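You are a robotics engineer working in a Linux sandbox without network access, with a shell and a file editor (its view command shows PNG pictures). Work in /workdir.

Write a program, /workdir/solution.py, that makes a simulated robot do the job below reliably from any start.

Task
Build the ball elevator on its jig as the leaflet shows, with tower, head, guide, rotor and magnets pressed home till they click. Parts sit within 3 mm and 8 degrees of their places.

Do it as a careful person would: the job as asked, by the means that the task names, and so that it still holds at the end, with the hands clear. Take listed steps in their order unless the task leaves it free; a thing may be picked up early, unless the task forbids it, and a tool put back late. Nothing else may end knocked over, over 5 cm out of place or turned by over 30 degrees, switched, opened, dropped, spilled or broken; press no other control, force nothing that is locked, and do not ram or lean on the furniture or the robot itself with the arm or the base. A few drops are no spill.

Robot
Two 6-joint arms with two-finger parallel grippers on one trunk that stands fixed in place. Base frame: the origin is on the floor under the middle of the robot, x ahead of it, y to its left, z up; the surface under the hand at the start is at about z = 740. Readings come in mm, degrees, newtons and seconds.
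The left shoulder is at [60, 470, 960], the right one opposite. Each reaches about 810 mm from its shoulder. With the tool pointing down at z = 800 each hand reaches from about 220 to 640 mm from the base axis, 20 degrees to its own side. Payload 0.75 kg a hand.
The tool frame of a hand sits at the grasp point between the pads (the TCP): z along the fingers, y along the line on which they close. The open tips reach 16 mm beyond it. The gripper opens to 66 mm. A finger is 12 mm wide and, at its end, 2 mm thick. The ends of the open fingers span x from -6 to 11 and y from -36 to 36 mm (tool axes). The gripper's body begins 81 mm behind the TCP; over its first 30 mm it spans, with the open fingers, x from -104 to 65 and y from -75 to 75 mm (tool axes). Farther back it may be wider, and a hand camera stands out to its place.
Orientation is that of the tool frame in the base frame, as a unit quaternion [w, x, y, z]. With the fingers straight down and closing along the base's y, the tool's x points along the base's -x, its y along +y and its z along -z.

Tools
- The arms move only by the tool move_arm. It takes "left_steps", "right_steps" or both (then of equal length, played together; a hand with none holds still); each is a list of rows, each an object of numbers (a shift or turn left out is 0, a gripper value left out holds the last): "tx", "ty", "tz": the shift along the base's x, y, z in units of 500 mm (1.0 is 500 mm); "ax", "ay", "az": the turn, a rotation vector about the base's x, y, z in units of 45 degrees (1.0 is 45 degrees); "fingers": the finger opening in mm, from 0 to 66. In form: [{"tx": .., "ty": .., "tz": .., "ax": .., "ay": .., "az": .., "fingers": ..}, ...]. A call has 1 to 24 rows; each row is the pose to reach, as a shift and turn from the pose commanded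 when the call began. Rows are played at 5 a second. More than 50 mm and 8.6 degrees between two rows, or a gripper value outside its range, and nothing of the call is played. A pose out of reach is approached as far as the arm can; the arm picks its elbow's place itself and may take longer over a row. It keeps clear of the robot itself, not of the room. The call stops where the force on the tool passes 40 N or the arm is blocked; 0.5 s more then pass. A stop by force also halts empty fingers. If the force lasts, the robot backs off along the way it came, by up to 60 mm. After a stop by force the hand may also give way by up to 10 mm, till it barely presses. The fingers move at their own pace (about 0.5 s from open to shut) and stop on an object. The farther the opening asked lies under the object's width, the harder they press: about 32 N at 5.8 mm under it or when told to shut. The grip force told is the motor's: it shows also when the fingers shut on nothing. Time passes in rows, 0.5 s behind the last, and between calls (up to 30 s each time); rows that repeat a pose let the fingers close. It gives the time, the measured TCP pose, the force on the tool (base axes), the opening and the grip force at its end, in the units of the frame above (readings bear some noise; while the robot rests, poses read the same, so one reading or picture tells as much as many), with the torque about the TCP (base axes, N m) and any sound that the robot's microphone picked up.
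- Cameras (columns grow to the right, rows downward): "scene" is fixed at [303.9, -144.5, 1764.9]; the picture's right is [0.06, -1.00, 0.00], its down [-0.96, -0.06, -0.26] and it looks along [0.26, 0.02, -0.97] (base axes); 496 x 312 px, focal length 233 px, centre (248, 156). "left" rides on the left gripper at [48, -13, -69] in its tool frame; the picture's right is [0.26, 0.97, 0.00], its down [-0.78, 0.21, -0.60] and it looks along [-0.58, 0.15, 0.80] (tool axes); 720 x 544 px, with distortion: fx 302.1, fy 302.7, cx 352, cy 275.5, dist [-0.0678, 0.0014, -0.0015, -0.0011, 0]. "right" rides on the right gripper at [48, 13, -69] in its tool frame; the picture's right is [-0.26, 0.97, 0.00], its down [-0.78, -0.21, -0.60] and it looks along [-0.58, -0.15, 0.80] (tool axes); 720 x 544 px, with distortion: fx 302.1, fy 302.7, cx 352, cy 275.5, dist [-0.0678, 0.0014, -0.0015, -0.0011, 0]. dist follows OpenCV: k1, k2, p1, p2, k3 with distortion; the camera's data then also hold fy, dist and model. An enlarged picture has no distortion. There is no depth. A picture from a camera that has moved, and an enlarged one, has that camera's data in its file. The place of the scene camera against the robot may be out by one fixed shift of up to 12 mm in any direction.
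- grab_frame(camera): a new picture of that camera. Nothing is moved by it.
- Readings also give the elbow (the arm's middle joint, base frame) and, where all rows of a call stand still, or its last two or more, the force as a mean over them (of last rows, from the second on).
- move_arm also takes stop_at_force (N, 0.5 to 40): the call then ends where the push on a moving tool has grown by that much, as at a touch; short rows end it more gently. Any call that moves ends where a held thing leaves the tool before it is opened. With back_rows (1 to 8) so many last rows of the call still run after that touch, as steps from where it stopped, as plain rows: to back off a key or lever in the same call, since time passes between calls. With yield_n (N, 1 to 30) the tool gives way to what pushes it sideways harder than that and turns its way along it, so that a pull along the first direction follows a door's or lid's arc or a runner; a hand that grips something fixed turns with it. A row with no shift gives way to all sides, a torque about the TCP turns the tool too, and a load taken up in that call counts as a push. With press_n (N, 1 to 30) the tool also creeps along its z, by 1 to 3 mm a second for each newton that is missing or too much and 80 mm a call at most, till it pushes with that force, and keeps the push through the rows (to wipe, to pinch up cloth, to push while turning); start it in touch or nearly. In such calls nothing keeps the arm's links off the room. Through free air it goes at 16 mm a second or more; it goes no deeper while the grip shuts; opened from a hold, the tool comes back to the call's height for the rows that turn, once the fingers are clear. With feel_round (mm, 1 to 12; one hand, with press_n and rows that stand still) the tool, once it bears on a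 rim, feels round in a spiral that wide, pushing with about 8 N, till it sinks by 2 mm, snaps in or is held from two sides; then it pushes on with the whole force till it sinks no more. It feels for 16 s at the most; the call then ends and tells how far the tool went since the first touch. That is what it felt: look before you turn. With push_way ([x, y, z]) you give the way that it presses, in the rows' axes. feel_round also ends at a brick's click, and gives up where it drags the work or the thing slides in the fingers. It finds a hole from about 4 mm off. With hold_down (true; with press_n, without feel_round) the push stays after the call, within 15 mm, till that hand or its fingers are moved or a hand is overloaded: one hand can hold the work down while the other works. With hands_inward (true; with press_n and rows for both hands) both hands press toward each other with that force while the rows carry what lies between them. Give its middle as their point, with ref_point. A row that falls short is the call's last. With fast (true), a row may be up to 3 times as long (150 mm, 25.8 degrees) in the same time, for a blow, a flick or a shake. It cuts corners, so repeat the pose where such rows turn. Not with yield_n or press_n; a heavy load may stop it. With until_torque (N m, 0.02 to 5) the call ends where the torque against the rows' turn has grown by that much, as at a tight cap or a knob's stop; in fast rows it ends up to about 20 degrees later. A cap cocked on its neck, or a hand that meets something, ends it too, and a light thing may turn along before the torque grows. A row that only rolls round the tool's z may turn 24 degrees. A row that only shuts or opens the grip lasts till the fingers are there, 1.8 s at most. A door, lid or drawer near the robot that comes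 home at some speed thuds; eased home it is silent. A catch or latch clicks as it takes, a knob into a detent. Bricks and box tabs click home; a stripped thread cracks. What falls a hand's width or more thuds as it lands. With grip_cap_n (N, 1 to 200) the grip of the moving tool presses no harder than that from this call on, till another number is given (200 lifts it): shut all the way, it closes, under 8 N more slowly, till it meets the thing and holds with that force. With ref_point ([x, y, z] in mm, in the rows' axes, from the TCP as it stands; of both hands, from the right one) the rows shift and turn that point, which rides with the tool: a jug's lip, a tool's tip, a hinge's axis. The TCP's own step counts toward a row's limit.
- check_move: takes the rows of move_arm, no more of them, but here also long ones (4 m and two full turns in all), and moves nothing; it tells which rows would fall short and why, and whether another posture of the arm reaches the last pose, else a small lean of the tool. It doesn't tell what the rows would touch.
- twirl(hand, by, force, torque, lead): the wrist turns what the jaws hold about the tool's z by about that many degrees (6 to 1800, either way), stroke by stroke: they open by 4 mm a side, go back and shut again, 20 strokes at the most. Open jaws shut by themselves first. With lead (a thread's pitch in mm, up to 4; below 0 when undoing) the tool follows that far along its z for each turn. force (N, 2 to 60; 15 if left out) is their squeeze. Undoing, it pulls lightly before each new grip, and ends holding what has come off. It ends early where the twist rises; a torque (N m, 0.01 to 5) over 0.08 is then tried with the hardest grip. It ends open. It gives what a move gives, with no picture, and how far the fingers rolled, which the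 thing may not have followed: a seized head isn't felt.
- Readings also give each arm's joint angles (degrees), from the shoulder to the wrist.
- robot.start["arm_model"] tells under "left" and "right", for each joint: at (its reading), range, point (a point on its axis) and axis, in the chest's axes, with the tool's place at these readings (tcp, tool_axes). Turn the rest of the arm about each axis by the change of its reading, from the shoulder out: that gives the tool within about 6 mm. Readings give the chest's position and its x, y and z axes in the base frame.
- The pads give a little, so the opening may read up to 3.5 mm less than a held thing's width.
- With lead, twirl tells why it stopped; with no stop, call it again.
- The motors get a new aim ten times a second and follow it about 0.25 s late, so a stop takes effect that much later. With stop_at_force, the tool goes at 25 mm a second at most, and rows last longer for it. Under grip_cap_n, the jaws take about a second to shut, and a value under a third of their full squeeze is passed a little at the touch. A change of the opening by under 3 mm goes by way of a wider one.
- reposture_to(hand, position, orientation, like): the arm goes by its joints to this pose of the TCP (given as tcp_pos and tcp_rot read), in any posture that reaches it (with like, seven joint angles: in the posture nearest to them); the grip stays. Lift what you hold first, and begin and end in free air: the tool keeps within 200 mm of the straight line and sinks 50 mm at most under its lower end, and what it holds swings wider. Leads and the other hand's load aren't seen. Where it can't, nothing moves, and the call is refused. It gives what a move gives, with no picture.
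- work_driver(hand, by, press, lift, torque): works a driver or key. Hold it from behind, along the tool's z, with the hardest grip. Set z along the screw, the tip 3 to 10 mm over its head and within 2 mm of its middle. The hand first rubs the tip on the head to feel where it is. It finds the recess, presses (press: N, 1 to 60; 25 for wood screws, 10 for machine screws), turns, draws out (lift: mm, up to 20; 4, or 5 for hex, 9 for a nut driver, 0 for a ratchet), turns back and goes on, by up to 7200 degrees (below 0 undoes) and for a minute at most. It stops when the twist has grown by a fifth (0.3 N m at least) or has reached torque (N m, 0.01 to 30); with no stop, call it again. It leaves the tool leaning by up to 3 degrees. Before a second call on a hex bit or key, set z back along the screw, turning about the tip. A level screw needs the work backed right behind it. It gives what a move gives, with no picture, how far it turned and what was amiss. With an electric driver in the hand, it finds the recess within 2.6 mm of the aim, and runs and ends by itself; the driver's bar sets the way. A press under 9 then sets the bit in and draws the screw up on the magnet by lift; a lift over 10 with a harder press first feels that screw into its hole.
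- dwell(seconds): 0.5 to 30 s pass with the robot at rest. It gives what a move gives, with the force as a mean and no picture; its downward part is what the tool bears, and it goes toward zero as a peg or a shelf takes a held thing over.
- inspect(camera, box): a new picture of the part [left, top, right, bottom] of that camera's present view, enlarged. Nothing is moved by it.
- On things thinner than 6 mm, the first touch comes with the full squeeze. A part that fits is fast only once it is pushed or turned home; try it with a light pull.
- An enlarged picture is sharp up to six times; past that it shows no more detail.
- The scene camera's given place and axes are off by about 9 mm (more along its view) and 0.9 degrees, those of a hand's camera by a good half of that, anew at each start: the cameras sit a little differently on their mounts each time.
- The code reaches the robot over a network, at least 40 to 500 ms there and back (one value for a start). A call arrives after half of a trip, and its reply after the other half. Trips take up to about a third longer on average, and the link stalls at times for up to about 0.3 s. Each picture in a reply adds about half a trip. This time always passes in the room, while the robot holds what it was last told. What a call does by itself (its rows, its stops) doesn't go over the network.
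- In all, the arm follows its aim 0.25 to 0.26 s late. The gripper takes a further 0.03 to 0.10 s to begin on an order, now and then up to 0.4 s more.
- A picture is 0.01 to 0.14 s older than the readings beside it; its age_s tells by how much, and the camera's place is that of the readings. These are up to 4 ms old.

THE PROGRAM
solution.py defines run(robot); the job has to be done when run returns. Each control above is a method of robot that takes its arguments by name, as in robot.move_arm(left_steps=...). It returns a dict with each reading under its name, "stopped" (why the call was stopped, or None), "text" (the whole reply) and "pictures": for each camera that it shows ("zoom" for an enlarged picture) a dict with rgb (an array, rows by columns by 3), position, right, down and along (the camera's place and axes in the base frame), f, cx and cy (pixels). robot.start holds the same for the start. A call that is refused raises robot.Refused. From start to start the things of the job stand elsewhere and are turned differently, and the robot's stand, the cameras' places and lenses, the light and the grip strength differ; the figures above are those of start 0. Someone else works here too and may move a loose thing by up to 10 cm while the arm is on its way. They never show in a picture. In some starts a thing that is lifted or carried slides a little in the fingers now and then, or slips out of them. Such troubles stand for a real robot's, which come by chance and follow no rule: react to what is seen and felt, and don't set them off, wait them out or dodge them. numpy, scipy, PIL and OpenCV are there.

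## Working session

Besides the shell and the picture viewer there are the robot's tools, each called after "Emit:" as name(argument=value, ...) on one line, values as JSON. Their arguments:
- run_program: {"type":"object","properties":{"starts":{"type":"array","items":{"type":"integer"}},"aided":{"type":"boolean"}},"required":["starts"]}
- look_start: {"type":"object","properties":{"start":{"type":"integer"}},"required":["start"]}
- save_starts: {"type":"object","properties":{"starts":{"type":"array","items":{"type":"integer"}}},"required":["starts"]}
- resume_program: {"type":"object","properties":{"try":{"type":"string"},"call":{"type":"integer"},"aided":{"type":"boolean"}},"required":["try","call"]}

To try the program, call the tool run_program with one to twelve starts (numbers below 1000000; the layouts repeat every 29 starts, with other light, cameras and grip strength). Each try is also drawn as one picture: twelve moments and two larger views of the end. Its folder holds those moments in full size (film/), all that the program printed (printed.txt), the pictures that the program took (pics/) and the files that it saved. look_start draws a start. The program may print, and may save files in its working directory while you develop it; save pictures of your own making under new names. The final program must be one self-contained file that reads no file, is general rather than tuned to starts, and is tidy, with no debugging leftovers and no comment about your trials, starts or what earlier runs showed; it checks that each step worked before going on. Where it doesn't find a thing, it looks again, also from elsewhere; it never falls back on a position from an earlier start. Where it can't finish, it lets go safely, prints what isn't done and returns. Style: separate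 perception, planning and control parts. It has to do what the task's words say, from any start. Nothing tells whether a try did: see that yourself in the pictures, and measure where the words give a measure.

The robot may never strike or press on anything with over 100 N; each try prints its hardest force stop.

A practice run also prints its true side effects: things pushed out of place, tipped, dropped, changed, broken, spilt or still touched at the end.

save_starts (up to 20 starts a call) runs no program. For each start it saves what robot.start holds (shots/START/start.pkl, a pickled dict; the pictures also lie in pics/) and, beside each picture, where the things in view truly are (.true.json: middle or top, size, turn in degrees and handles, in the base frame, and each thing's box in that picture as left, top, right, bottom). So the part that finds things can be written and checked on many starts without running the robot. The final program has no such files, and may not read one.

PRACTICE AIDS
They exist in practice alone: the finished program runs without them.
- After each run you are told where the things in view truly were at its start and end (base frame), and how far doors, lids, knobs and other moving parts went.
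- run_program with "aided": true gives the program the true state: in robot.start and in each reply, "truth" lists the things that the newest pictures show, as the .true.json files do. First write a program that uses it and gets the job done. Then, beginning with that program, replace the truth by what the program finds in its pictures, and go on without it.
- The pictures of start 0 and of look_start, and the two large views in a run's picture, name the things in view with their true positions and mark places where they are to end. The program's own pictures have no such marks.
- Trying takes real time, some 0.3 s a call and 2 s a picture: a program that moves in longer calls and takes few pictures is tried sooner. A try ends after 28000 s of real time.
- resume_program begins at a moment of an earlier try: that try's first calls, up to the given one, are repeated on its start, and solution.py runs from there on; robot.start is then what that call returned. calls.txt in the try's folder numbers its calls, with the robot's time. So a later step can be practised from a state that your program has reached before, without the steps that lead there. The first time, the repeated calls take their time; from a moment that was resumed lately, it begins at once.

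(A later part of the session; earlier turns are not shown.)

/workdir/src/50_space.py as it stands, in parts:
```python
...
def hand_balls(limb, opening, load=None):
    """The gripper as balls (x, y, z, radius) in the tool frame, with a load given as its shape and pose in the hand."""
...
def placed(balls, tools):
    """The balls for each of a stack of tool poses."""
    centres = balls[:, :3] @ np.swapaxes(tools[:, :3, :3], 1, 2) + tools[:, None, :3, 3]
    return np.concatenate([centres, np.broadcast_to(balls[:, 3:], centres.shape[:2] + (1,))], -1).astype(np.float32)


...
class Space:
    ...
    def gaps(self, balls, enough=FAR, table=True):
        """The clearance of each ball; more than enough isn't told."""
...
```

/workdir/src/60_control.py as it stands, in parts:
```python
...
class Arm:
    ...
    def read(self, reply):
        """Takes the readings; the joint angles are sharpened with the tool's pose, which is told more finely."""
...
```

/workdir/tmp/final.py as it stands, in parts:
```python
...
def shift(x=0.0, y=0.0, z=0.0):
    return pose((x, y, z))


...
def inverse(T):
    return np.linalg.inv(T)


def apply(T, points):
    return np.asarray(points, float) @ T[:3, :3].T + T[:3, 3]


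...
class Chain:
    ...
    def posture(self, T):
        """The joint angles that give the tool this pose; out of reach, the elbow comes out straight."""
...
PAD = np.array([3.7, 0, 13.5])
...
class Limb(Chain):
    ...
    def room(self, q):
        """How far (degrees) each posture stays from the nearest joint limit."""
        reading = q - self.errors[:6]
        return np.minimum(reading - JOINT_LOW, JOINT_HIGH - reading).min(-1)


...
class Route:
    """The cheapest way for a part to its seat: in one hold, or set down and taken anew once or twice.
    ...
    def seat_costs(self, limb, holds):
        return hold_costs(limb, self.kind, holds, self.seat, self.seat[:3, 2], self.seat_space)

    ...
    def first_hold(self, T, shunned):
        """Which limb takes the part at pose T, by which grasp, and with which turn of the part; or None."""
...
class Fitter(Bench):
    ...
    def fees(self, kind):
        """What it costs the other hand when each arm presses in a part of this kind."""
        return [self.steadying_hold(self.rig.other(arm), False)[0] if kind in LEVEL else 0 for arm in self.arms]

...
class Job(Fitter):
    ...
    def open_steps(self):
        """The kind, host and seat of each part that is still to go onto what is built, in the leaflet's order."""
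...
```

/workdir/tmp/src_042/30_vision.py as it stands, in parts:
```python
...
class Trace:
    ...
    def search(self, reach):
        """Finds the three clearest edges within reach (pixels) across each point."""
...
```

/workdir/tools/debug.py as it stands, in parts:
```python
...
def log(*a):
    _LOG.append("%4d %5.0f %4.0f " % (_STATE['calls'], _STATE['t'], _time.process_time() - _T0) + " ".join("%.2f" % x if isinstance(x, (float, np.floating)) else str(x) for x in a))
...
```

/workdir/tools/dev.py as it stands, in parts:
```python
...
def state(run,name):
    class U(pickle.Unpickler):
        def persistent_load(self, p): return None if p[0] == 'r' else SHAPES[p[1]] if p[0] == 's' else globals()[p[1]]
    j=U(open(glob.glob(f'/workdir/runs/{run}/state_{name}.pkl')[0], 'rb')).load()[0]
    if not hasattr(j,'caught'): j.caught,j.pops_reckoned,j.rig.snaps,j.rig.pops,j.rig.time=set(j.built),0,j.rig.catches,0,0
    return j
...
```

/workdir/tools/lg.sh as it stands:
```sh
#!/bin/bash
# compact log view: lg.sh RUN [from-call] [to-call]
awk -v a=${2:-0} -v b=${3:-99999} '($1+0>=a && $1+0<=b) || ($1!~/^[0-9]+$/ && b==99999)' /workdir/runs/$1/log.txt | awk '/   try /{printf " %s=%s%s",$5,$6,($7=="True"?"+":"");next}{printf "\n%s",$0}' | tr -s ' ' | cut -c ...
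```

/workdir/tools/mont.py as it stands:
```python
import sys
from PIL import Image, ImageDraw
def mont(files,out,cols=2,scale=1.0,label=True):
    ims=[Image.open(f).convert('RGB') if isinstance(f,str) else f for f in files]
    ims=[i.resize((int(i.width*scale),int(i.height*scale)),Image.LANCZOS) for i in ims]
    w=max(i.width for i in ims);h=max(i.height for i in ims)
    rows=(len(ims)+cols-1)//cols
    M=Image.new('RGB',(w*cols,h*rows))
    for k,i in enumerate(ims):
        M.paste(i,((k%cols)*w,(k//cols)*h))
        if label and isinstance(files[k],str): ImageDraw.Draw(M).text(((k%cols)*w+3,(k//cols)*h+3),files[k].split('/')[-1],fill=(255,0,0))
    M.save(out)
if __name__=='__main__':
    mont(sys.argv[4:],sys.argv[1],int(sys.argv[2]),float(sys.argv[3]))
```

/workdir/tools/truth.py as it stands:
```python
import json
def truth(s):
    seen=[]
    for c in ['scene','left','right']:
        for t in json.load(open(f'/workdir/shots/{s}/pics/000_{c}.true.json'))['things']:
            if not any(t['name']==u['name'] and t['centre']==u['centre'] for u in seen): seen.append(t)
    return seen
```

View /workdir/tmp/a.png

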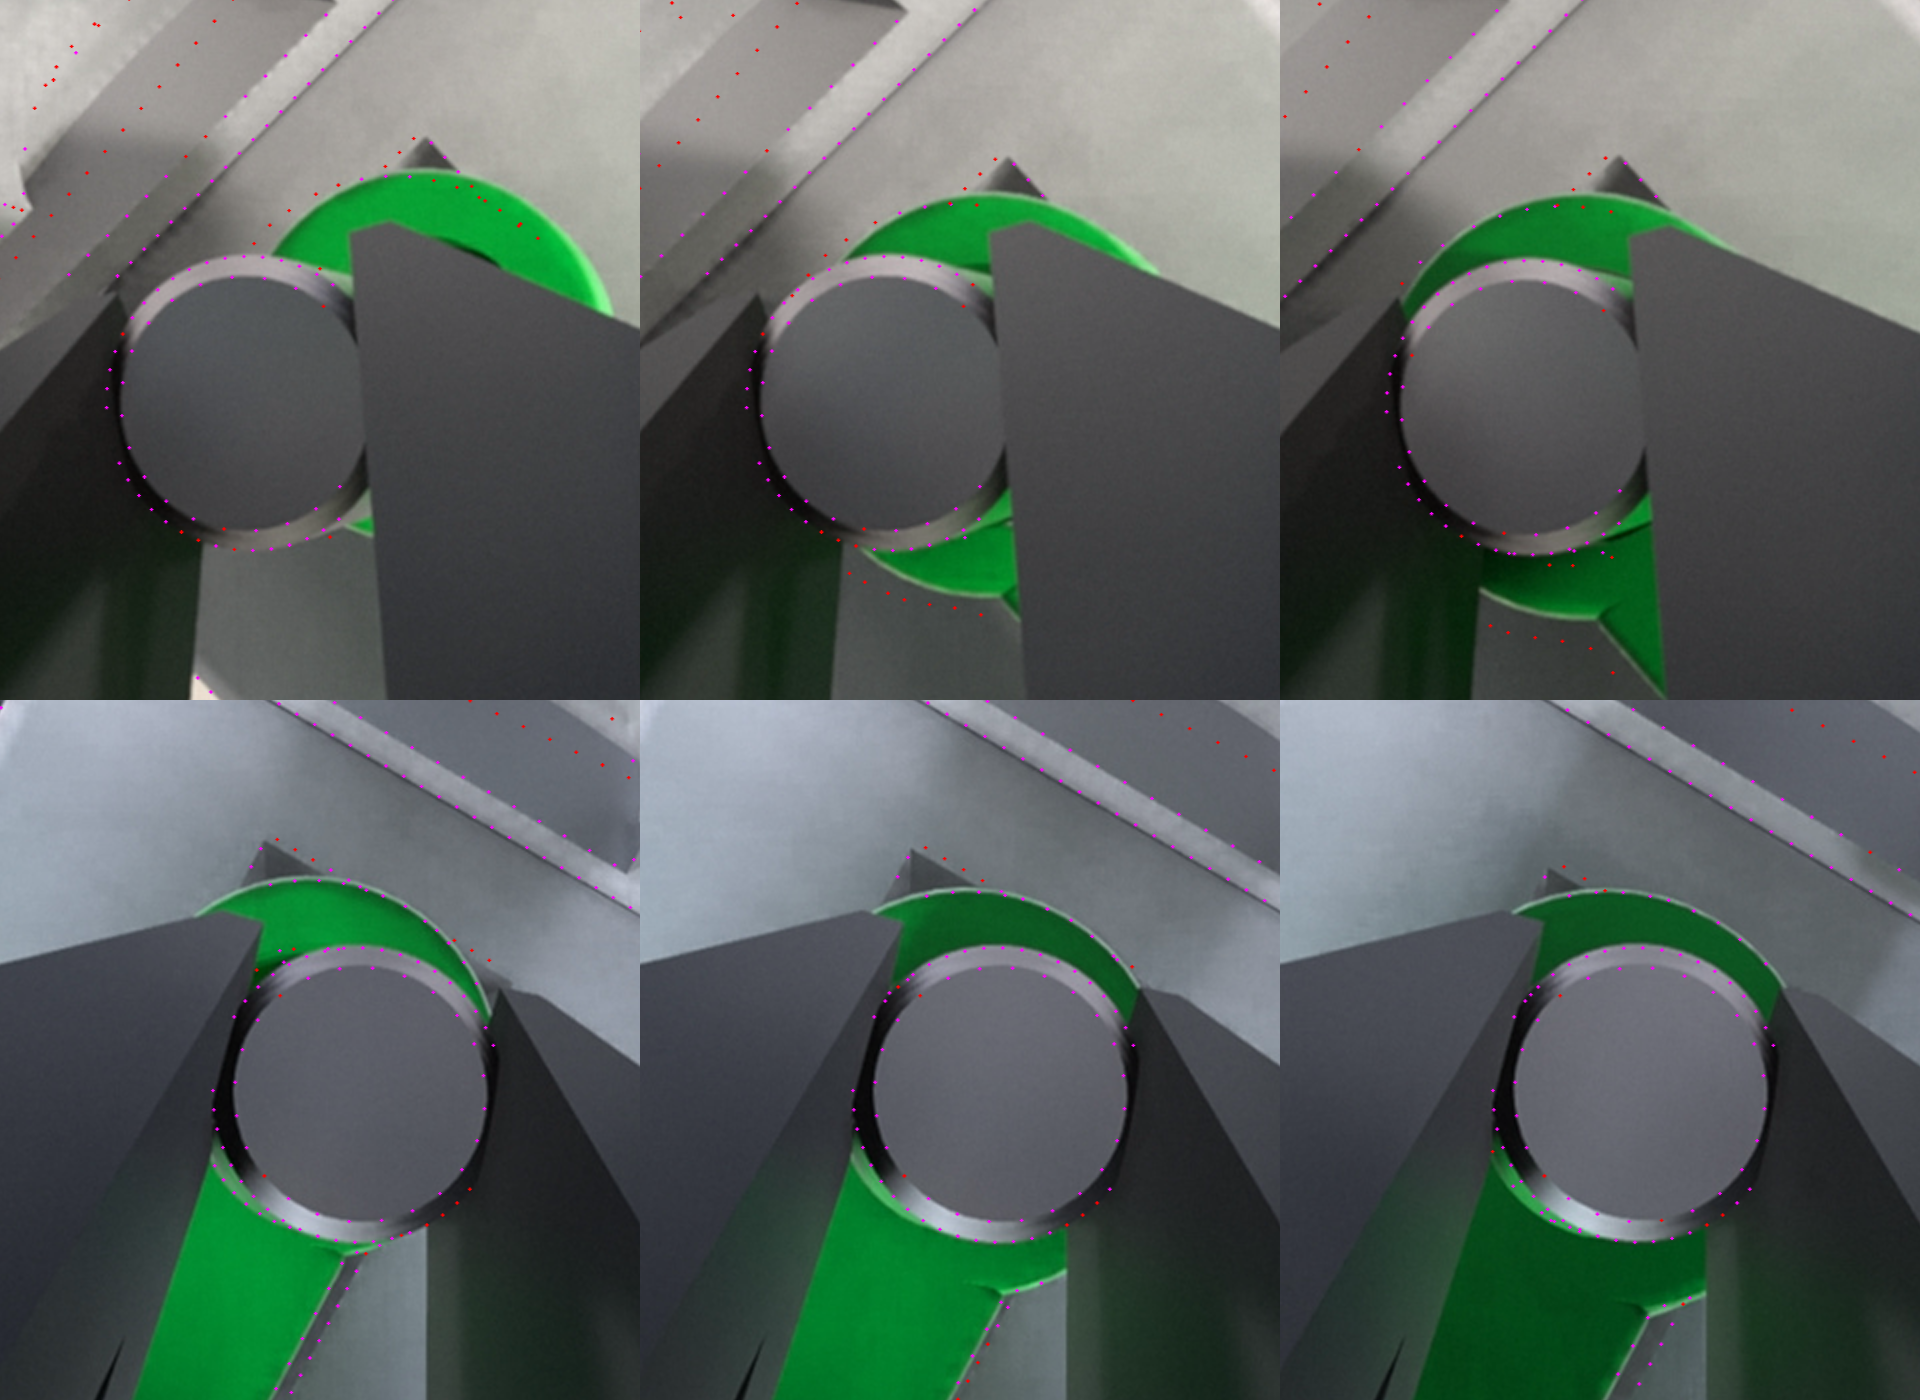

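```bash
cd /workdir && cat > tmp/pp.py <<'E'
import glob,re,sys
for f in sorted(glob.glob('/workdir/runs/045_*/log.txt')):
    on=False;s=''
    for l in open(f):
        w=l.split()
        if 'PRESS '+sys.argv[1] in l: on=True;s=f.split('start')[1].split('/')[0]+':'+w[0]+' '
        if not on: continue
        if 'try >>' in l: s+=w[-1]+' '
        if 'gripped' in l: s+='G'+w[4][:3]+' '+' '.join(re.findall(r'-?\d+\.\d',l)[1:4])+' | '
        if re.search(r'try \d+N',l): s+=w[-2]+'/'.join(w[-1].split('/')[:2])+' '
        if 'audit' in l or 'SETBACK' in l: print(s[:230], re.findall(sys.argv[1][:3]+r' \S+ z\S+ \S+',l));on=False
E
python3 tmp/pp.py head; python3 tmp/pp.py rotor | head -8; sed -n '/def outline/,/^    def /p' src/10_geometry.py src/30_vision.py; grep -n "whole" src/*.py; sed -n '/^def hand_balls/,/^class/p' src/50_space.py
```

```text
10:1059 Ghea 40.1 -0.2 0.0 | 0N0.5/0.4 2N0.4/0.4 4N-0.1/0.3 4N-0.2/0.2 7N-0.3/0.3 11N-0.4/0.3 15N-0.5/0.3 20N-0.6/0.5  ['hea 75 z0.2 0.2/1']
10:1246 Ghea 40.1 -0.2 1.1 | 0N-0.2/0.9 2N-0.5/0.8 4N-0.6/0.8 7N-0.6/0.7 11N-0.7/0.5 15N-0.9/0.2 20N-1.1/0.2  ['hea 78 z0.1 0.2/1']
10:1365 Ghea 40.1 -0.5 -0.0 | 0N-0.5/0.5 2N-0.6/0.6 4N-0.7/0.7 7N-0.7/0.7 11N-0.8/0.6 15N-0.8/0.5 20N-1.0/0.2  ['hea 77 z0.2 0.2/1']
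11:1195 Ghea 40.1 0.1 1.7 | 0N1.1/0.4 2N0.3/0.7 2N0.3/0.6 4N0.0/0.6 7N-0.4/0.2 11N-0.7/0.4 15N-1.0/0.8 20N-1.2/1.1  ['hea 78 z0.4 0.4/1']
11:1369 Ghea 40.1 0.7 -0.4 | 0N-0.2/0.9 2N-0.4/0.9 4N-0.4/0.8 7N-0.5/0.7 11N-0.5/0.7 15N-0.8/0.5 20N-1.0/0.4  ['hea 81 z0.0 0.1/0']
11:1489 Ghea 40.1 -0.0 -0.4 | 0N-0.0/0.2 2N-0.2/0.6 4N-0.3/0.7 7N-0.4/0.7 11N-0.5/0.6 15N-0.6/0.5 20N-0.6/0.3  ['hea 80 z0.2 0.2/1']
13:959 Ghea 40.1 -0.1 0.5 | 0N0.2/0.2 2N-0.6/0.2 2N-0.8/0.2 4N-1.1/0.4 7N-1.0/0.2 11N-1.1/0.4 15N-1.4/0.3 20N-1.3/0.4  ['hea 82 z0.4 0.4/0']
15:1522 Ghea 40.1 0.8 -0.5 | 0N0.3/0.5 2N0.3/0.5 4N-0.9/0.3 4N-0.8/0.2 7N-0.9/0.1 11N-1.0/0.1 15N-1.2/0.3 20N-1.7/1.4 20N-1.7/1.6  ['hea 79 z0.1 0.2/0']
17:985 Ghea 40.1 -0.1 0.6 | 0N0.5/0.1 2N-0.5/0.5 2N-0.5/0.6 4N-0.5/0.6 7N-0.5/0.5 11N-0.6/0.6 15N-0.8/0.7 20N-1.5/1.6 20N-1.7/1.8  ['hea 83 z0.2 0.3/0']
3:1009 Ghea 40.1 -0.4 -0.0 | 0N0.9/0.4 2N0.2/0.9 2N0.2/0.8 4N0.1/0.8 7N0.0/0.7 11N-0.1/0.6 15N-0.2/0.8 20N-0.5/1.1 20N-0.5/1.2  ['hea 80 z0.0 0.2/0']
6:1357 Ghea 40.1 0.7 -1.0 | 0N-0.2/0.7 2N-0.1/0.8 4N-0.2/0.7 7N-0.5/0.7 11N-0.5/0.8 15N-0.6/0.7 20N-1.1/0.4 20N-1.3/0.8 POP SNAP  ['hea 87 z0.5 0.5/0']
6:1479 Ghea 40.1 0.4 -0.5 | 0N0.1/0.5 2N-0.0/0.5 4N-0.1/0.5 7N-0.2/0.5 11N-0.3/0.5 15N-0.4/0.6 20N-0.7/0.3  ['hea 92 z0.4 0.4/1']
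8:1055 Ghea 40.1 0.0 0.1 | 0N0.7/0.4 2N0.6/0.3 4N0.1/0.4 7N-0.4/0.4 11N-0.4/0.3 15N-0.4/0.3 20N-0.4/0.4 POP  ['hea 82 z0.4 0.4/1']
8:1183 Ghea 40.1 0.1 1.0 | 0N0.4/0.2 2N0.3/0.1 4N-0.2/0.4 4N-0.2/0.4 7N-0.2/0.3 11N-0.3/0.2 15N-0.4/0.0 20N-0.3/0.5  ['hea 77 z0.4 0.4/1']
9:681 Ghea 40.1 0.2 0.7 | 0N-0.8/0.5 0N-0.9/0.6 2N-1.1/1.0 4N-1.1/1.0 7N-1.5/1.3 11N-1.6/1.2 15N-1.7/1.0 20N-1.8/1.0  ['hea 72 z0.2 0.3/1']
9:999 Ghea 40.1 -0.1 0.5 | 0N-0.3/0.5 2N-0.5/0.8 4N-0.6/1.0 7N-0.7/1.0 11N-0.8/0.8 15N-0.9/0.8 20N-1.2/0.7 20N-1.1/0.6  ['hea 69 z0.4 0.4/1']
9:1260 Ghea 40.1 -0.2 -0.2 | 0N0.5/0.6 2N-0.1/0.6 2N-0.0/0.5 4N-0.1/0.5 7N-0.2/0.4 11N-0.3/0.3 15N-0.3/0.2 20N-0.8/0.5 20N-0.8/0.6 POP SNAP  ['hea 73 z0.3 0.3/0']
9:1334 Ghea 40.1 -0.4 -0.5 | 0N-0.2/0.5 0N-0.2/0.5 2N-0.2/0.5 4N-0.5/0.4 7N-0.6/0.4 11N-0.7/0.3 15N-0.8/0.3 20N-1.0/0.3 POP SNAP  ['hea 70 z0.3 0.5/0']
10:1326 Gtow 0.8 0.6 -0.8 | Grot 15.7 0.0 0.8 | 0N-0.2/0.3 2N-0.2/0.2 4N-0.2/0.2 6N-0.0/0.3  ['rot 97 z-0.2 0.2/0']
11:1329 Gtow 0.0 0.8 -0.6 | Grot 15.7 0.9 -0.2 | 0N-0.1/0.1 2N-0.7/0.3 2N-0.6/0.5 4N-0.5/0.6 6N-0.4/0.7  ['rot 96 z-0.2 0.2/1']
11:1450 Gtow 0.4 0.2 -0.3 | Grot 15.7 0.2 -0.3 | 0N-0.1/0.2 2N-0.6/0.1 4N-0.5/0.1 6N-0.4/0.2  ['rot 97 z-0.4 0.4/0']
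15:775 Gtow 0.2 0.4 -0.1 | Grot 15.7 -0.0 -0.6 | 0N-0.8/0.1 0N-0.8/0.2 2N-1.0/0.4 4N-1.2/0.7 6N-1.2/0.7  ['rot 96 z0.2 0.7/0']
17:711 Gtow -0.2 0.1 0.4 | Grot 15.7 -0.2 -0.6 | 0N-0.3/0.2 2N-0.7/0.5 4N-0.8/0.8 6N-0.7/0.9  ['rot 94 z-0.0 0.1/1']
3:1041 Gtow 1.5 1.1 -0.4 | Grot 15.7 0.1 0.9 | 0N2.6/0.5 2N2.7/0.7 4N2.7/0.8 6N2.6/0.6  ['rot 98 z5.3 5.3/2']
3:1082 Gtow 0.7 0.5 0.3 | Grot 15.7 1.4 -0.1 | 0N-0.6/0.5 2N-0.8/0.3 4N-0.8/0.2 6N-0.8/0.2  ['rot 96 z0.1 0.2/2']
3:1272 Gtow 0.5 0.7 0.5 | Grot 15.7 0.7 0.9 | 0N3.9/0.7 0N3.8/0.6 2N3.8/0.7 4N3.5/0.7 6N3.7/0.6  ['rot 95 z5.2 5.2/1']
    def outline(self, eye, most=400):
        """The edge points seen from the eye: places, directions, the way outwards, and whether on the rim."""
        points, ways, one, two, inner = self.edges
        sight = eye - points
        faces_a, faces_b = (sight * one).sum(1) > 0, (sight * two).sum(1) > 0
        hiding = (faces_a != faces_b) & (inner < 180)
        index = np.flatnonzero(hiding | faces_a & faces_b & (np.abs(inner - 180) > 32))
        index = index[::1 + len(index) // (2 * most)]
        index = index[~self.blocks(points[index], eye, -0.02)]
        outwards = unit(np.cross(ways[index], sight[index]))
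        outwards *= np.sign((outwards * (one[index] + two[index])).sum(1))[:, None]
        rim = hiding[index]
        beside = points[index][rim] + 0.3 * outwards[rim]
        rim[rim] = ~self.blocks(beside, beside + 2 * self.radius * unit(beside - eye), 0)
        return points[index], ways[index], outwards, rim


# ======================================================================================================
# Perception: fitting shapes to the edges in pictures
# ======================================================================================================

class Body:
    """Something with a pose, and mostly a shape. One that is mounted on another moves with it."""

    def __init__(self, T, shape=None, on=None):
src/20_shapes.py:139:def finger_shape(opening, whole=True):
src/20_shapes.py:141:    pieces = [FINGER_END] + FINGER_BACK * whole
src/20_shapes.py:143:    if not whole:
src/30_vision.py:120:SWELL = 0.05   # mm by which a whole outline may seem too wide or too narrow
src/30_vision.py:133:        self.whole = len(points)
src/40_finding.py:69:        whole_enough = len(traces[0]) > (0.25 if built[1:] else 0.6) * traces[0].whole
src/40_finding.py:70:        log("   try jig", "%.2f/%.2f" % (traces[0].support(), len(traces[0]) / max(1, traces[0].whole)))
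src/40_finding.py:71:        if traces[0].support() > 0.7 and whole_enough and angle_between(T[:3, 2], Z) < 10:
src/40_finding.py:231:    if len(trace) < max(8, 0.3 * trace.whole):
src/40_finding.py:403:    plain = sorted((trace for trace in traces if len(trace) > max(8, 0.2 * trace.whole)), key=Trace.support)
src/50_space.py:123:    """A whole arm as balls in the base frame."""
src/80_handling.py:189:            pairs += [(view, body) for body in bodies if len(trace := Trace(view, body, bodies)) > 0.15 * trace.whole]
def hand_balls(limb, opening, load=None):
    """The gripper as balls (x, y, z, radius) in the tool frame, with a load given as its shape and pose in the hand."""
    finger = FINGER_BALLS + (0, opening / 2, 0, 0)
    balls = [finger, finger * (1, -1, 1, 1), BODY_BALLS]
    if limb is not None:
        balls += [np.r_[apply(limb.mount, (0, 0, -14)), 15], np.r_[apply(limb.mount, (0, 22, -6)), 13]]
    if load is not None:
        balls.append(np.pad(apply(load[1], load[0].skin), ((0, 0), (0, 1))))
    return np.vstack(balls)


def placed(balls, tools):
    """The balls for each of a stack of tool poses."""
    centres = balls[:, :3] @ np.swapaxes(tools[:, :3, :3], 1, 2) + tools[:, None, :3, 3]
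    return np.concatenate([centres, np.broadcast_to(balls[:, 3:], centres.shape[:2] + (1,))], -1).astype(np.float32)


def link_balls(places):
    """Upper arm and forearm as balls, for a stack of joint places."""
    share = np.linspace(0, 1, 7)[:, None]
    centres = np.concatenate([places[:, k, None] * (1 - share) + places[:, k + 1, None] * share for k in (1, 2)], 1)
    return np.concatenate([centres, np.broadcast_to(np.repeat([55, 38], 7)[:, None], centres.shape[:2] + (1,))], -1)


def box_distance(points, T, half):
    beyond = np.abs((points - T[:3, 3]) @ T[:3, :3]) - half
    return norm(np.maximum(beyond, 0), axis=-1) + np.minimum(beyond.max(-1), 0)


class Space:
```

```bash
cd /workdir; cp -r src tmp/src_045; export OMP_NUM_THREADS=1; for s in 6:1133:1290 13:734:870 11:1010:1100 14:915:1130 10:814:850; do IFS=: read a b c <<< $s; echo == $a; W=150 tools/lg.sh 045_start$a $b $c | grep -E "route|PICK|hold|SET|pinpoint" | cut -d' ' -f2,5- | awk '!/hold/||!h{print} {h=/hold/}'; done; sed -n '/^class Space/,/^def /p' src/50_space.py; grep -n -B1 -A4 "^FINGER_BALLS" src/50_space.py
```

```text
== 6
1946 magnet 1.25 0.70 inf best [0.7 inf] [ inf 3.44]
1946 magnet left [ 0.17 0. -0.98] [0. 1. 0.] 10
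1976 magnet 8.60 [-1.1 0.4 2.4 -0.6 6.9 0.1]
1976 DOWN [285. 0. 740.] q=90/90 0N=5.2/1.8 0N=3.8/0.8 0N=3.5/0.5 2N=3.2/1.8
2014 magnet 0.86 [0.2, 0.15] [286.36 -1.52 740. ] rise -0.62
2014 magnet 4.21 0.68 3.54 best [0.55 0.55] [ inf 3.44]
2014 magnet right [-0.5 0. -0.87] [0. 1. 0.] 10
2041 magnet 8.40 [ 2.3 -0.1 -0.9 -0.1 -0.2 -0. ]
2041 DOWN [ 375. -225. 744.] q=85/86 0N=6.4/1.2 0N=6.3/1.1 2N=6.3/1.0
2069 magnet 0.86 [0.2, 0.15] [ 374.83 -224.53 744. ] rise -0.62
2069 magnet 4.17 0.63 3.54 best [ inf 0.51] [ inf 3.44]
2069 magnet right [-0.5 0. -0.87] [0. 1. 0.] 10
2094 magnet 8.60 [ 1.3 -0.2 -0.9 0. -0.1 0. ]
2094 DOWN [ 375. -225. 744.] q=87/86 0N=6.3/1.1 0N=5.4/0.3 0N=5.1/0.1 2N=5.1/0.4
2123 magnet 0.86 [0.2, 0.15] [ 375.15 -225.33 744. ] rise -0.49
2123 magnet 4.17 0.63 3.54 best [ inf 0.51] [ inf 3.44]
2123 magnet right [-0.5 0. -0.87] [0. 1. 0.] 10
2150 magnet 8.60 [-0. -0.1 -0.9 0.2 -0.4 0.1]
2150 DOWN [ 375. -225. 744.] q=83/82 0N=7.2/0.6 0N=6.2/0.9 0N=6.2/1.1 2N=5.9/1.5
2186 magnet 0.86 [0.2, 0.15] [ 375.97 -224.57 744. ] rise -0.53
2186 magnet 4.17 0.63 3.54 best [ inf 0.51] [ inf 3.44]
2186 magnet right [-0.5 0. -0.87] [0. 1. 0.] 10
2211 magnet 8.60 [ 1.1 -0.1 -0.5 0. 0.2 0. ]
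2211 DOWN [ 375. -225. 744.] q=86/86 0N=7.1/0.7 0N=5.9/0.3 0N=5.8/0.1 2N=5.9/0.5
2240 magnet 0.87 [0.2, 0.15] [ 375.31 -225.4 744. ] rise -0.61
2240 magnet 4.17 0.63 3.54 best [ inf 0.51] [ inf 3.44]
2240 magnet right [-0.5 0. -0.87] [0. 1. 0.] 10
== 13
734 route magnet 1.44 0.83 inf best [0.78 inf] [ inf 3.41]
734 PICK magnet left [-0.34 0. -0.94] [0. 1. 0.] 10
749 hold magnet 8.60 [ 0.8 -0.1 -0.9 -0.1 -0.1 -0. ]
749 SET DOWN [285. 30. 740.] q=96/93 0N=6.6/1.8 0N=6.1/1.8 2N=5.9/1.9
766 pinpoint magnet 0.88 [0.2, 0.15] [284.27 28.22 740. ] rise -0.62
766 route magnet 1.15 0.64 inf best [0.54 0.64] [ inf 3.41]
766 PICK magnet right [ 0. 0. -1.] [0. 1. 0.] 10
782 hold magnet 8.60 [ 0.9 0.4 -1.1 -0.4 -0.1 0. ]
782 SET DOWN [ 375. -225. 744.] q=94/90 0N=6.4/2.0 0N=5.7/1.9 0N=4.6/1.4 0N=3.2/1.2 0N=2.7/0.9 2N=2.9/0.4
801 pinpoint magnet 0.85 [0.2, 0.15] [ 375.51 -224.74 744. ] rise -0.85
801 route magnet 4.22 0.63 3.59 best [inf 0.5] [ inf 3.41]
801 PICK magnet right [-0.5 0. -0.87] [0. 1. 0.] 10
814 hold magnet 8.60 [ 1. 0.4 -0.7 0. 0.2 0. ]
814 SET DOWN [ 375. -225. 744.] q=76/77 0N=7.1/0.8 0N=6.3/1.1 0N=5.7/1.3 0N=5.6/1.3 2N=5.6/1.3
832 pinpoint magnet 0.81 [0.2, 0.15] [ 374.83 -223.59 744. ] rise -0.91
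832 route magnet 4.22 0.63 3.59 best [inf 0.5] [ inf 3.41]
832 PICK magnet right [-0.5 0. -0.87] [0. 1. 0.] 10
846 hold magnet 8.60 [ 1.2 0.3 -1. 0. 0.3 0. ]
846 SET DOWN [ 375. -225. 744.] q=74/77 0N=7.2/2.3 0N=6.4/2.5 0N=6.2/0.7 2N=6.1/0.8
863 pinpoint magnet 0.82 [0.2, 0.15] [ 374.03 -224.16 744. ] rise -0.92
863 route magnet 4.22 0.63 3.59 best [inf 0.5] [ inf 3.41]
863 PICK magnet right [-0.5 0. -0.87] [0. 1. 0.] 10
== 11
1733 magnet 4.45 0.73 3.72 best [0.68 inf] [3.53 inf]
1733 magnet left [-0.5 0. -0.87] [0. 1. 0.] 10
1758 magnet 8.70 [ 0.2 0.1 -1.7 0. 0.2 0. ]
1758 DOWN [375. 225. 744.] q=96/96 0N=6.8/2.5 0N=6.8/0.6 2N=6.6/0.4
1786 magnet 0.88 [0.2, 0.15] [375.31 224.14 744. ] rise -0.99
1786 magnet 4.35 0.63 3.72 best [0.5 inf] [3.53 inf]
1786 magnet left [-0.5 0. -0.87] [0. 1. 0.] 10
1809 magnet 8.70 [ 0.6 0.1 -1.1 0.3 -0.1 0.2]
1809 DOWN [375. 225. 744.] q=96/96 0N=7.3/0.7 0N=6.5/0.4 0N=6.3/0.6 2N=6.5/1.8
1836 magnet 0.87 [0.2, 0.15] [376.27 223.08 744. ] rise -0.81
1836 magnet 4.35 0.63 3.72 best [0.5 inf] [3.53 inf]
1836 magnet left [-0.5 0. -0.87] [0. 1. 0.] 10
1859 magnet 8.70 [ 0.7 0.1 -1.2 -0.1 0.9 -0.1]
1859 DOWN [375. 225. 744.] q=95/93 0N=7.0/0.9 0N=6.2/0.4 0N=6.2/0.7 2N=6.1/0.9
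1885 magnet 0.89 [0.2, 0.15] [375.61 223.8 744. ] rise -0.63
1885 magnet 4.35 0.63 3.72 best [0.5 inf] [3.53 inf]
1885 magnet left [-0.5 0. -0.87] [0. 1. 0.] 10
== 14
915 route magnet 4.45 0.71 3.74 best [0.61 inf] [3.55 6.44]
915 PICK magnet left [-0.5 0. -0.87] [0. 1. 0.] 10
930 hold magnet 8.40 [-0.3 -0.3 -1.3 -0.1 -0.1 0. ]
930 SET DOWN [375. 210. 744.] q=89/90 0N=6.3/3.5 0N=6.2/2.1 2N=6.4/1.6
945 pinpoint magnet 0.90 [0.2, 0.15] [373.12 208.38 744. ] rise -1.06
945 route magnet 4.37 0.63 3.74 best [0.51 inf] [3.55 6.44]
945 PICK magnet left [-0.5 0. -0.87] [0. 1. 0.] 10
958 hold magnet 8.70 [ 0. -0.2 -1.3 -0. 0.3 -0. ] q=93/94
1795 magnet 4.02 0.71 3.31 best [0.71 0.55] [3.31 6.24]
1795 magnet left [-0.34 0. -0.94] [0. 1. 0.] 10
1829 magnet 8.70 [-0.3 -0.2 -1.6 0.2 0.1 0.1] q=92/91
1922 magnet 3.86 0.75 3.12 best [0.68 0.53] [3.1 6.43]
1922 magnet left [-0.17 0. -0.98] [0. 1. 0.] 10
1959 magnet 8.70 [ 0.7 -0.2 -2.2 0.1 -0. 0. ]
1959 DOWN [375. 210. 744.] q=91/90 0N=6.3/3.1 0N=6.2/0.9 2N=6.1/0.4
1985 magnet 0.89 [0.2, 0.15] [375.09 210.8 744. ] rise -0.68
1985 magnet 3.62 0.51 3.10 best [0.51 inf] [3.1 6.43]
1985 magnet left [ 0. 0. -1.] [0. 1. 0.] 10
== 10
814 route magnet 4.24 0.81 3.43 best [0.79 inf] [3.24 inf]
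814 PICK magnet left [-0.5 0. -0.87] [0. 1. 0.] 10
827 hold magnet 8.40 [-0.6 -0. -1.6 -0.1 2.6 -0.1]
827 SET DOWN [345. 225. 740.] q=80/0 0N=6.2/3.5 0N=6.4/1.3 2N=6.4/1.2
844 pinpoint magnet 0.87 [0.2, 0.15] [344.85 224.18 740. ] rise -0.53
844 route magnet 4.06 0.63 3.43 best [0.5 inf] [3.24 inf]
844 PICK magnet left [-0.5 0. -0.87] [0. 1. 0.] 10
class Space:
    """What an arm has to keep clear of: the table, the robot's platform, these things, and the other arm's balls."""

    def __init__(self, things, balls=None):
        self.groups = []
        for boxes in [[PLATFORM]] + [[(thing.T @ T, half) for T, half in BULK[thing.kind]] for thing in things]:
            middles, spans = np.array([T[:3, 3] for T, _ in boxes]), np.array([np.abs(T[:3, :3]) @ h for T, h in boxes])
            self.groups.append(((middles - spans).min(0), (middles + spans).max(0), boxes))
        self.balls = None if balls is None else np.vstack([balls[balls[:, 3] > 0], balls[balls[:, 3] == 0][::2] + (0, 0, 0, 3)])

    def gaps(self, balls, enough=FAR, table=True):
        """The clearance of each ball; more than enough isn't told."""
        flat = balls.reshape(-1, 4)
        (x, y, z), reach = np.ascontiguousarray(flat[:, :3].T), flat[:, 3] + enough
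        gaps = np.minimum(z - flat[:, 3] - TABLE * table, enough)
        for low, high, boxes in self.groups:
            near = np.flatnonzero((z - reach < high[2]) & (x + reach > low[0]) & (x - reach < high[0])
                                  & (y + reach > low[1]) & (y - reach < high[1]))
            if len(near):
                distance = np.min([box_distance(flat[near, :3], T, half) for T, half in boxes], 0)
                gaps[near] = np.minimum(gaps[near], distance - flat[near, 3])
        if self.balls is not None:
            for radius in np.unique(self.balls[:, 3]):
                centres = self.balls[self.balls[:, 3] == radius, :3]
                near = np.flatnonzero((y + reach + radius > centres[:, 1].min()) & (y - reach - radius < centres[:, 1].max())
                                      & (z + reach + radius > centres[:, 2].min()))
                distance = cKDTree(centres).query(flat[near, :3])[0] - radius
                gaps[near] = np.minimum(gaps[near], distance - flat[near, 3])
        return gaps.reshape(balls.shape[:-1])

    def clearance(self, limb, postures, balls, enough=FAR):
        """The least clearance of the arm in each posture; its bulky parts are asked to keep a little more."""
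        tools, places, _ = limb.links(np.atleast_2d(postures))
        hand = placed(balls, tools)
        both = np.concatenate([hand, np.float32(link_balls(places)[:, 4:])], 1)
        extra = 0.3 * both[0, :, 3]
        both[..., 3] += extra
        housing = hand[:, balls[:, 0] < -60]
        forearm = unit(places[:, 2] - places[:, 3])[:, None]
        away = housing[..., :3] - places[:, None, 3]
        own = norm(away - forearm * np.maximum((away * forearm).sum(-1, keepdims=True), 0), axis=-1) - housing[..., 3]
        return np.where(own.min(1) < 42, -1.0, self.gaps(both, enough).min(1))


def arm_balls(limb, q, balls):
43-
44:FINGER_BALLS = np.vstack([finger_points(), [(x, 15, -45, 14) for x in (-12, 2, 15)], [(x, 12, -68, 14) for x in (-10, 8)]])
45-BODY_BALLS = np.array([(-2, y, -91, 21) for y in (-59, -36, -12, 12, 36, 59)] + [(0, 0, z, 36) for z in (-130, -165, -200)]
46-                      + [(x, y, z, 22) for x, z in ((-93, -114), (-72, -122)) for y in (-8, 8)] + [(-48, 0, -122, 20)])
47-
48-
```

```bash
cd /workdir && export OMP_NUM_THREADS=1; sed -n 1,42p src/50_space.py; cat > tmp/rg.py <<'E'
exec(open('/workdir/tools/dev.py').read())
log=lambda*a:None
for s,c,d in ((6,1166,(2.3,0,-.9)),(6,1221,(0,0,-.9)),(11,1010,(.2,0,-1.7)),(14,1090,(.7,0,-2.2)),(10,814,(-.6,0,-1.6))):
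    j=state(f'045_start{s}',c);kind,host,seat=j.open_steps()[0];part=[t for t in j.things if t.kind==kind and t not in j.built][0]
    t0=time.time();r=Route(j.limbs,part,j.lying,host,seat,j.fees(kind));side,i,tw=r.first_hold(part.T,j.shunned[kind]);limb=j.limbs[side]
    print(s,c,'cpu %.1f'%(time.time()-t0),'pad',apply(r.holds.tools[i],PAD),r.holds.tools[i][:3,2])
    tws=r.seat_costs(limb,r.holds)[1][i]
    for dd in ((0,0,0),d):
        tool=r.seat@tws@inverse(shift(*dd)@inverse(r.holds.tools[i]));B=hand_balls(limb,16);B[:,3]*=1.3
        for nm,sp in (('sway',r.seat_space),('plain',r.space)):
            g=sp.gaps(placed(B,tool[None]),20)[0];k=g.argmin();print('   ',dd,nm,g[k].round(2),B[k],'room',limb.room(limb.posture(tool)).round(0))
E
timeout 300 python3 tmp/rg.py
```

```text
# ======================================================================================================
# Planning: free space, paths and places to look from
# ======================================================================================================

def blocks(*sizes, turns=(0,)):
    """Boxes (x0, x1, y0, y1, z0, z1), each repeated at these turns about z, as their poses and half sizes."""
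    sizes = np.reshape(sizes, (-1, 3, 2))
    return [(turn(Z * angle) @ pose(size.mean(1)), np.ptp(size, axis=1) / 2) for size in sizes for angle in turns]


TRAY_BULK = blocks((-110, 110, -110, 110, -20, 4)) + blocks((107, 110, -110, 110, 0, 10), turns=(0, 90, 180, 270))
BULK = {
    "jig": blocks((-75, 75, -55, 55, 0, 9)) + blocks((45, 75, -55, 55, 0, 14), (-75, 75, 29.5, 55, 0, 14), turns=(0, 180)),
    "foot": blocks((-34, 45, -29, 29, 0, 14), (-45, -34, -20, 20, 0, 14)),
    "tower": blocks((-14.5, 14.5, -21, 21, 0, 62.3), (-10, 10, -14, 14, -9.3, 0)),
    "cover": blocks((0, 2.7, -13, 13, 0, 34), (0, 9.4, -13, 13, 23.4, 34)),
    "motor": blocks((0, 13.5, -8, 8, -8, 8), (13.5, 33.4, -10, 10, -8, 8), (-10.3, 0, -2, 2, -2, 2)),
    "head": blocks((-11.5, 11.5, -21, 21, -8, 20), (-14, 12.5, -17, 17, 20, 38), (-21.5, 15, -16, 24, 38, 56.8)),
    "guide": blocks((-20, 10, -7.5, 5.9, 0, 13.2), (-27, -16, -14, 0, 0, 13.2), (-31, -22, -28, -12, 0, 13.2),
                    (-8, 8, -4, 4, -8, 0)),
    "rotor": blocks((0, 42, -5, 5, 0, 9.6), (40.5, 55.5, -7.5, 7.5, 0, 9.6), (0, 8, -5, 5, 0, 22.7), turns=(0, 120, 240)),
    "magnet": blocks((-5, 5, -5, 5, 0, 15)),
    "dark tray": TRAY_BULK + blocks((64, 77, 35.5, 73, 0, 19)),
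    "white tray": TRAY_BULK + blocks((24, 86, 38, 90, 0, 13), *((x - 8, x + 8, y - 8, y + 8, 0, 9) for x, y in RINGS)),
    "leaflet": [(shift(-29, 0, 132) @ turn(Y * 27) @ shift(15), np.array([20, 214, 152]))],
    "table": blocks((-600, 400, -700, -615, 0, 900), (390, 500, -700, 900, 0, 900), (-200, 400, 740, 1200, 0, 150)),
}
PLATFORM = (pose((0, 0, 700)), np.array([178, 640, 136]))
FAR = 40.0


def finger_points():
    """Points all over one finger's end."""
    tip, root = FINGER_END[[0, 7]], FINGER_END[[8, 15]]
    points = []
    for share in (0, 0.06, 0.13, 0.22, 0.33, 0.46, 0.62, 0.8, 1):
        low, high = tip + share * (root - tip)
        xs, ys = (np.linspace(low[k], high[k], int((high[k] - low[k]) / (4.5 + 6 * share)) + 2) for k in (0, 1))
        points += [(x, y, low[2], 0) for x in xs for y in ys if x in xs[[0, -1]] or y in ys[[0, -1]]]
    return np.array(points)

6 1166 cpu 7.4 pad [ 0.  0. 12.] [-0.5   0.   -0.87]
    (0, 0, 0) sway 1.36 [-1.23 -8.   15.26  0.  ] room 17.0
    (0, 0, 0) plain 1.36 [-1.23  8.   15.26  0.  ] room 17.0
    (2.3, 0, -0.9) sway -0.57 [-1.23 -8.   15.26  0.  ] room 17.0
    (2.3, 0, -0.9) plain 0.13 [-1.23  8.   15.26  0.  ] room 17.0
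6 1221 cpu 8.1 pad [ 0.  0. 12.] [-0.5   0.   -0.87]
    (0, 0, 0) sway 1.36 [-1.23  9.69 15.26  0.  ] room 17.0
    (0, 0, 0) plain 1.36 [-1.23  8.   15.26  0.  ] room 17.0
    (0, 0, -0.9) sway 0.58 [-1.23  8.   15.26  0.  ] room 17.0
    (0, 0, -0.9) plain 0.58 [-1.23  8.   15.26  0.  ] room 17.0
11 1010 cpu 4.8 pad [ 0.  0. 12.] [-0.5   0.   -0.87]
    (0, 0, 0) sway 1.36 [-1.23  8.   15.26  0.  ] room 9.0
    (0, 0, 0) plain 1.36 [-1.23 -8.   15.26  0.  ] room 9.0
    (0.2, 0, -1.7) sway -0.21 [-1.23 -8.   15.26  0.  ] room 9.0
    (0.2, 0, -1.7) plain -0.21 [-1.23 -8.   15.26  0.  ] room 9.0
14 1090 cpu 6.9 pad [ 0.  0. 12.] [-0.17  0.   -0.98]
    (0, 0, 0) sway 2.76 [-1.23  8.   15.26  0.  ] room 17.0
    (0, 0, 0) plain 2.76 [-1.23 -8.   15.26  0.  ] room 17.0
    (0.7, 0, -2.2) sway 0.47 [-1.23 -9.69 15.26  0.  ] room 17.0
    (0.7, 0, -2.2) plain 0.47 [-1.23 -8.   15.26  0.  ] room 17.0
10 814 cpu 6.1 pad [ 0.  0. 12.] [-0.5   0.   -0.87]
    (0, 0, 0) sway 1.36 [-1.23 -9.69 15.26  0.  ] room 17.0
    (0, 0, 0) plain 1.45 [-1.23  8.   15.26  0.  ] room 17.0
    (-0.6, 0, -1.6) sway 0.28 [-1.23  8.   15.26  0.  ] room 17.0
    (-0.6, 0, -1.6) plain 0.57 [-1.23  8.   15.26  0.  ] room 17.0
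```

```bash
cd /workdir && export OMP_NUM_THREADS=1; timeout 400 python3 tmp/mg.py magnet | tr -s ' '; for k in tower head guide rotor motor cover; do echo -n "$k: "; cat runs/045_*/log.txt | grep -A4 "gripped $k" | grep "hold $k" | sed 's/.*\[//' | awk '{printf "%s ", $3}'; echo; done
```

```text
2:12 956 low h-0.1 tilt 10.1 clear 1.2 now 0.3 pad [ 0.3 0.7 10.6] app [-0.2 -0. -1. ] 4N-2.1/1.5/0.1 SNAP 
2:12 1066 up h2.0 tilt 6.7 clear 3.0 now 5.3 pad [-0.1 0.3 12.2] app [-0.2 0. -1. ] 2N-3.4/0.7/-0.1 
2:5 1015 low h-1.3 tilt 2.0 clear 1.1 now -0.3 pad [ 0.4 0.1 11.8] app [-0.5 -0. -0.9] 4N-2.8/0.9/0.2 SNAP 
2:5 1084 up h-0.2 tilt 1.5 clear 3.3 now 2.8 pad [-0.5 0.1 11.9] app [ 0. 0. -1.] 2N-0.6/2.3/0.9 SNAP 
2:7 898 low h-3.8 tilt 2.2 clear 2.1 now -0.3 pad [ 0.2 0.1 13.3] app [-0.6 0. -0.8] 5N-3.4/3.4/-0.2 
5:10 899 low h-0.3 tilt 1.1 clear 0.5 now 0.1 pad [-0.3 -0.1 11.2] app [-0.5 -0. -0.9] 3N-1.1/0.9/0.2 SNAP 
5:11 1155 low h0.7 tilt 6.4 clear 1.2 now 1.4 pad [-0. -0.2 11.9] app [-0.5 0. -0.9] 4N-3.7/1.9/0.2 
5:11 1172 low h0.4 tilt 9.5 clear 1.2 now 0.6 pad [-0. -0.2 11.9] app [-0.5 0. -0.9] 6N-0.7/1.6/0.0 POP 
5:13 920 low h-2.4 tilt 0.7 clear 0.7 now -1.1 pad [ 0.3 -0.2 11.4] app [-0.5 -0. -0.9] 1N-3.2/0.3/0.1 
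5:13 1119 up h-0.3 tilt 1.9 clear 3.5 now 3.2 pad [-1.1 -0.2 12.9] app [-0.2 0. -1. ] 2N-1.9/0.6/-0.2 SNAP 
5:13 1258 up h-0.0 tilt 2.1 clear 2.0 now 1.9 pad [-0.2 -0.3 13.3] app [ 0.6 -0. -0.8] 2N-2.4/0.2/-0.2 SNAP 
5:14 1007 low h-3.8 tilt 3.2 clear 0.9 now -1.3 pad [-0. 0.1 11.7] app [-0.5 -0. -0.9] 4N-1.6/1.2/0.1 SNAP 
5:14 1080 up h-0.2 tilt 3.7 clear 1.5 now 1.3 pad [-1.1 0.2 11.5] app [-0.3 0. -0.9] 2N-1.4/0.9/-0.2 SNAP 
5:14 1176 up h-0.0 tilt 2.6 clear 3.5 now 3.2 pad [ 1.7 0. 12. ] app [ 0. 0. -1.] 0N-1.5/1.0/0.1 SNAP 
5:15 628 low h-1.3 tilt 1.0 clear 1.5 now 0.3 pad [-0.3 -0.1 12.2] app [-0.5 0. -0.9] 2N-1.0/0.5/0.1 SNAP 
5:15 729 up h0.3 tilt 9.7 clear 2.6 now 2.8 pad [-0.3 -0.3 12.2] app [-0.2 -0. -1. ] 4N-1.5/1.6/-0.3 
5:15 1195 up h0.3 tilt 3.6 clear 2.6 now 2.8 pad [-0.6 -0.1 11.9] app [-0.2 0. -1. ] 1N-1.3/0.5/0.2 SNAP 
5:17 702 low h-1.2 tilt 0.3 clear 2.7 now 1.5 pad [-1.5 -0.4 13.7] app [-0.5 -0.1 -0.9] 2N-1.1/0.5/0.1 SNAP 
5:17 854 up h0.0 tilt 3.6 clear 2.1 now 2.3 pad [-1. -0.2 11.5] app [-0.2 0. -1. ] 1N-1.6/0.7/-0.3 SNAP 
5:17 922 up h0.1 tilt 1.9 clear 2.9 now 3.2 pad [-0.5 -0.2 13.6] app [-0.5 -0. -0.9] 2N-1.9/0.2/-0.1 SNAP 
5:3 789 low h1.0 tilt 2.6 clear 1.6 now 2.2 pad [ 0.3 -0.4 12.5] app [-0.5 -0.1 -0.9] 4N-2.8/1.4/0.0 
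5:3 795 low h-0.2 tilt 1.9 clear 1.6 now 1.5 pad [ 0.3 -0.4 12.5] app [-0.5 -0.1 -0.9] 2N0.8/2.1/0.0 SNAP 
5:3 900 up h1.0 tilt 7.7 clear 2.5 now 3.5 pad [-0.3 -0.2 11.8] app [-0.2 0. -1. ] 4N-2.4/1.8/0.1 
5:3 910 up h0.9 tilt 10.2 clear 2.5 now 3.4 pad [-0.3 -0.2 11.8] app [-0.2 0. -1. ] 5N-0.4/1.5/0.1 POP SNAP 
5:3 1263 up h-0.2 tilt 1.9 clear 2.7 now 2.5 pad [ 0.2 -0.2 11.9] app [-0.2 -0. -1. ] 3N-1.6/1.0/0.1 SNAP 
5:6 1347 low h0.5 tilt 1.9 clear 0.7 now 1.4 pad [ 1. 0.4 11.5] app [-0.5 0. -0.9] 2N-0.4/0.9/-0.2 SNAP POP 
5:8 762 low h0.5 tilt 0.4 clear 2.1 now 2.7 pad [-0.6 0.1 13.3] app [-0.6 -0. -0.8] 2N1.0/1.2/0.2 SNAP 
5:8 857 up h-0.2 tilt 0.6 clear 2.2 now 2.0 pad [-1. 0.2 12.8] app [ 0.5 0. -0.9] 3N-1.9/0.7/-0.3 SNAP 
5:8 932 up h-0.4 tilt 2.8 clear 5.4 now 4.7 pad [-2. 0.1 13.9] app [-0. -0. -1.] 0N-1.6/0.2/0.4 SNAP 
5:9 861 low h-1.4 tilt 1.0 clear 1.2 now -0.1 pad [-0.8 0.2 12. ] app [-0.5 -0. -0.9] 0N-0.5/0.4/-0.0 SNAP 
5:9 929 up h0.5 tilt 3.6 clear 1.3 now 1.6 pad [-1. 0.1 13.1] app [-0.9 -0. -0.5] 4N-2.1/1.2/-0.1 
5:9 949 up h0.8 tilt 3.4 clear 1.3 now 1.9 pad [-1. 0.1 13.1] app [-0.9 -0. -0.5] 6N-0.9/1.4/-0.3 POP 
tower: 0.4 0.4 0. 0.4 -0.6 -0.3 0.2 0.2 -0.1 0. 0. 1.9 -0.6 -0. 
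head: 0.4 -0.1 0.4 0.1 -1. -0.3 0.1 0.1 -0.2 0.3 -0. -0.4 
guide: -1.1 -0.2 -0.5 -0.8 -0.3 0.4 0.3 -0.9 -1.3 -0.5 -0.7 0. -1. -2.1 -0. -0.1 -0.9 -1.4 -0.9 
rotor: -0.5 -0.1 -0.4 -0.5 -0.5 0. -1.1 -0. 0.1 0.3 0.2 -0.3 
motor: 0.1 -0.2 -0.2 -0.1 -1.3 -0.2 0.2 -0.4 0. -0.2 -0.1 -0.4 -0.9 -0.1 
cover: -0.8 -1.3 0.5 -1.2 -0.6 -5.7 -5.3 -3.9 0.7 -0.2 0.3 -0.3 0. -0.4 0.5 -0.2 -0.3 0.3 -0.7 -1.3 -3. 2.5 -0.7 -1. 
```

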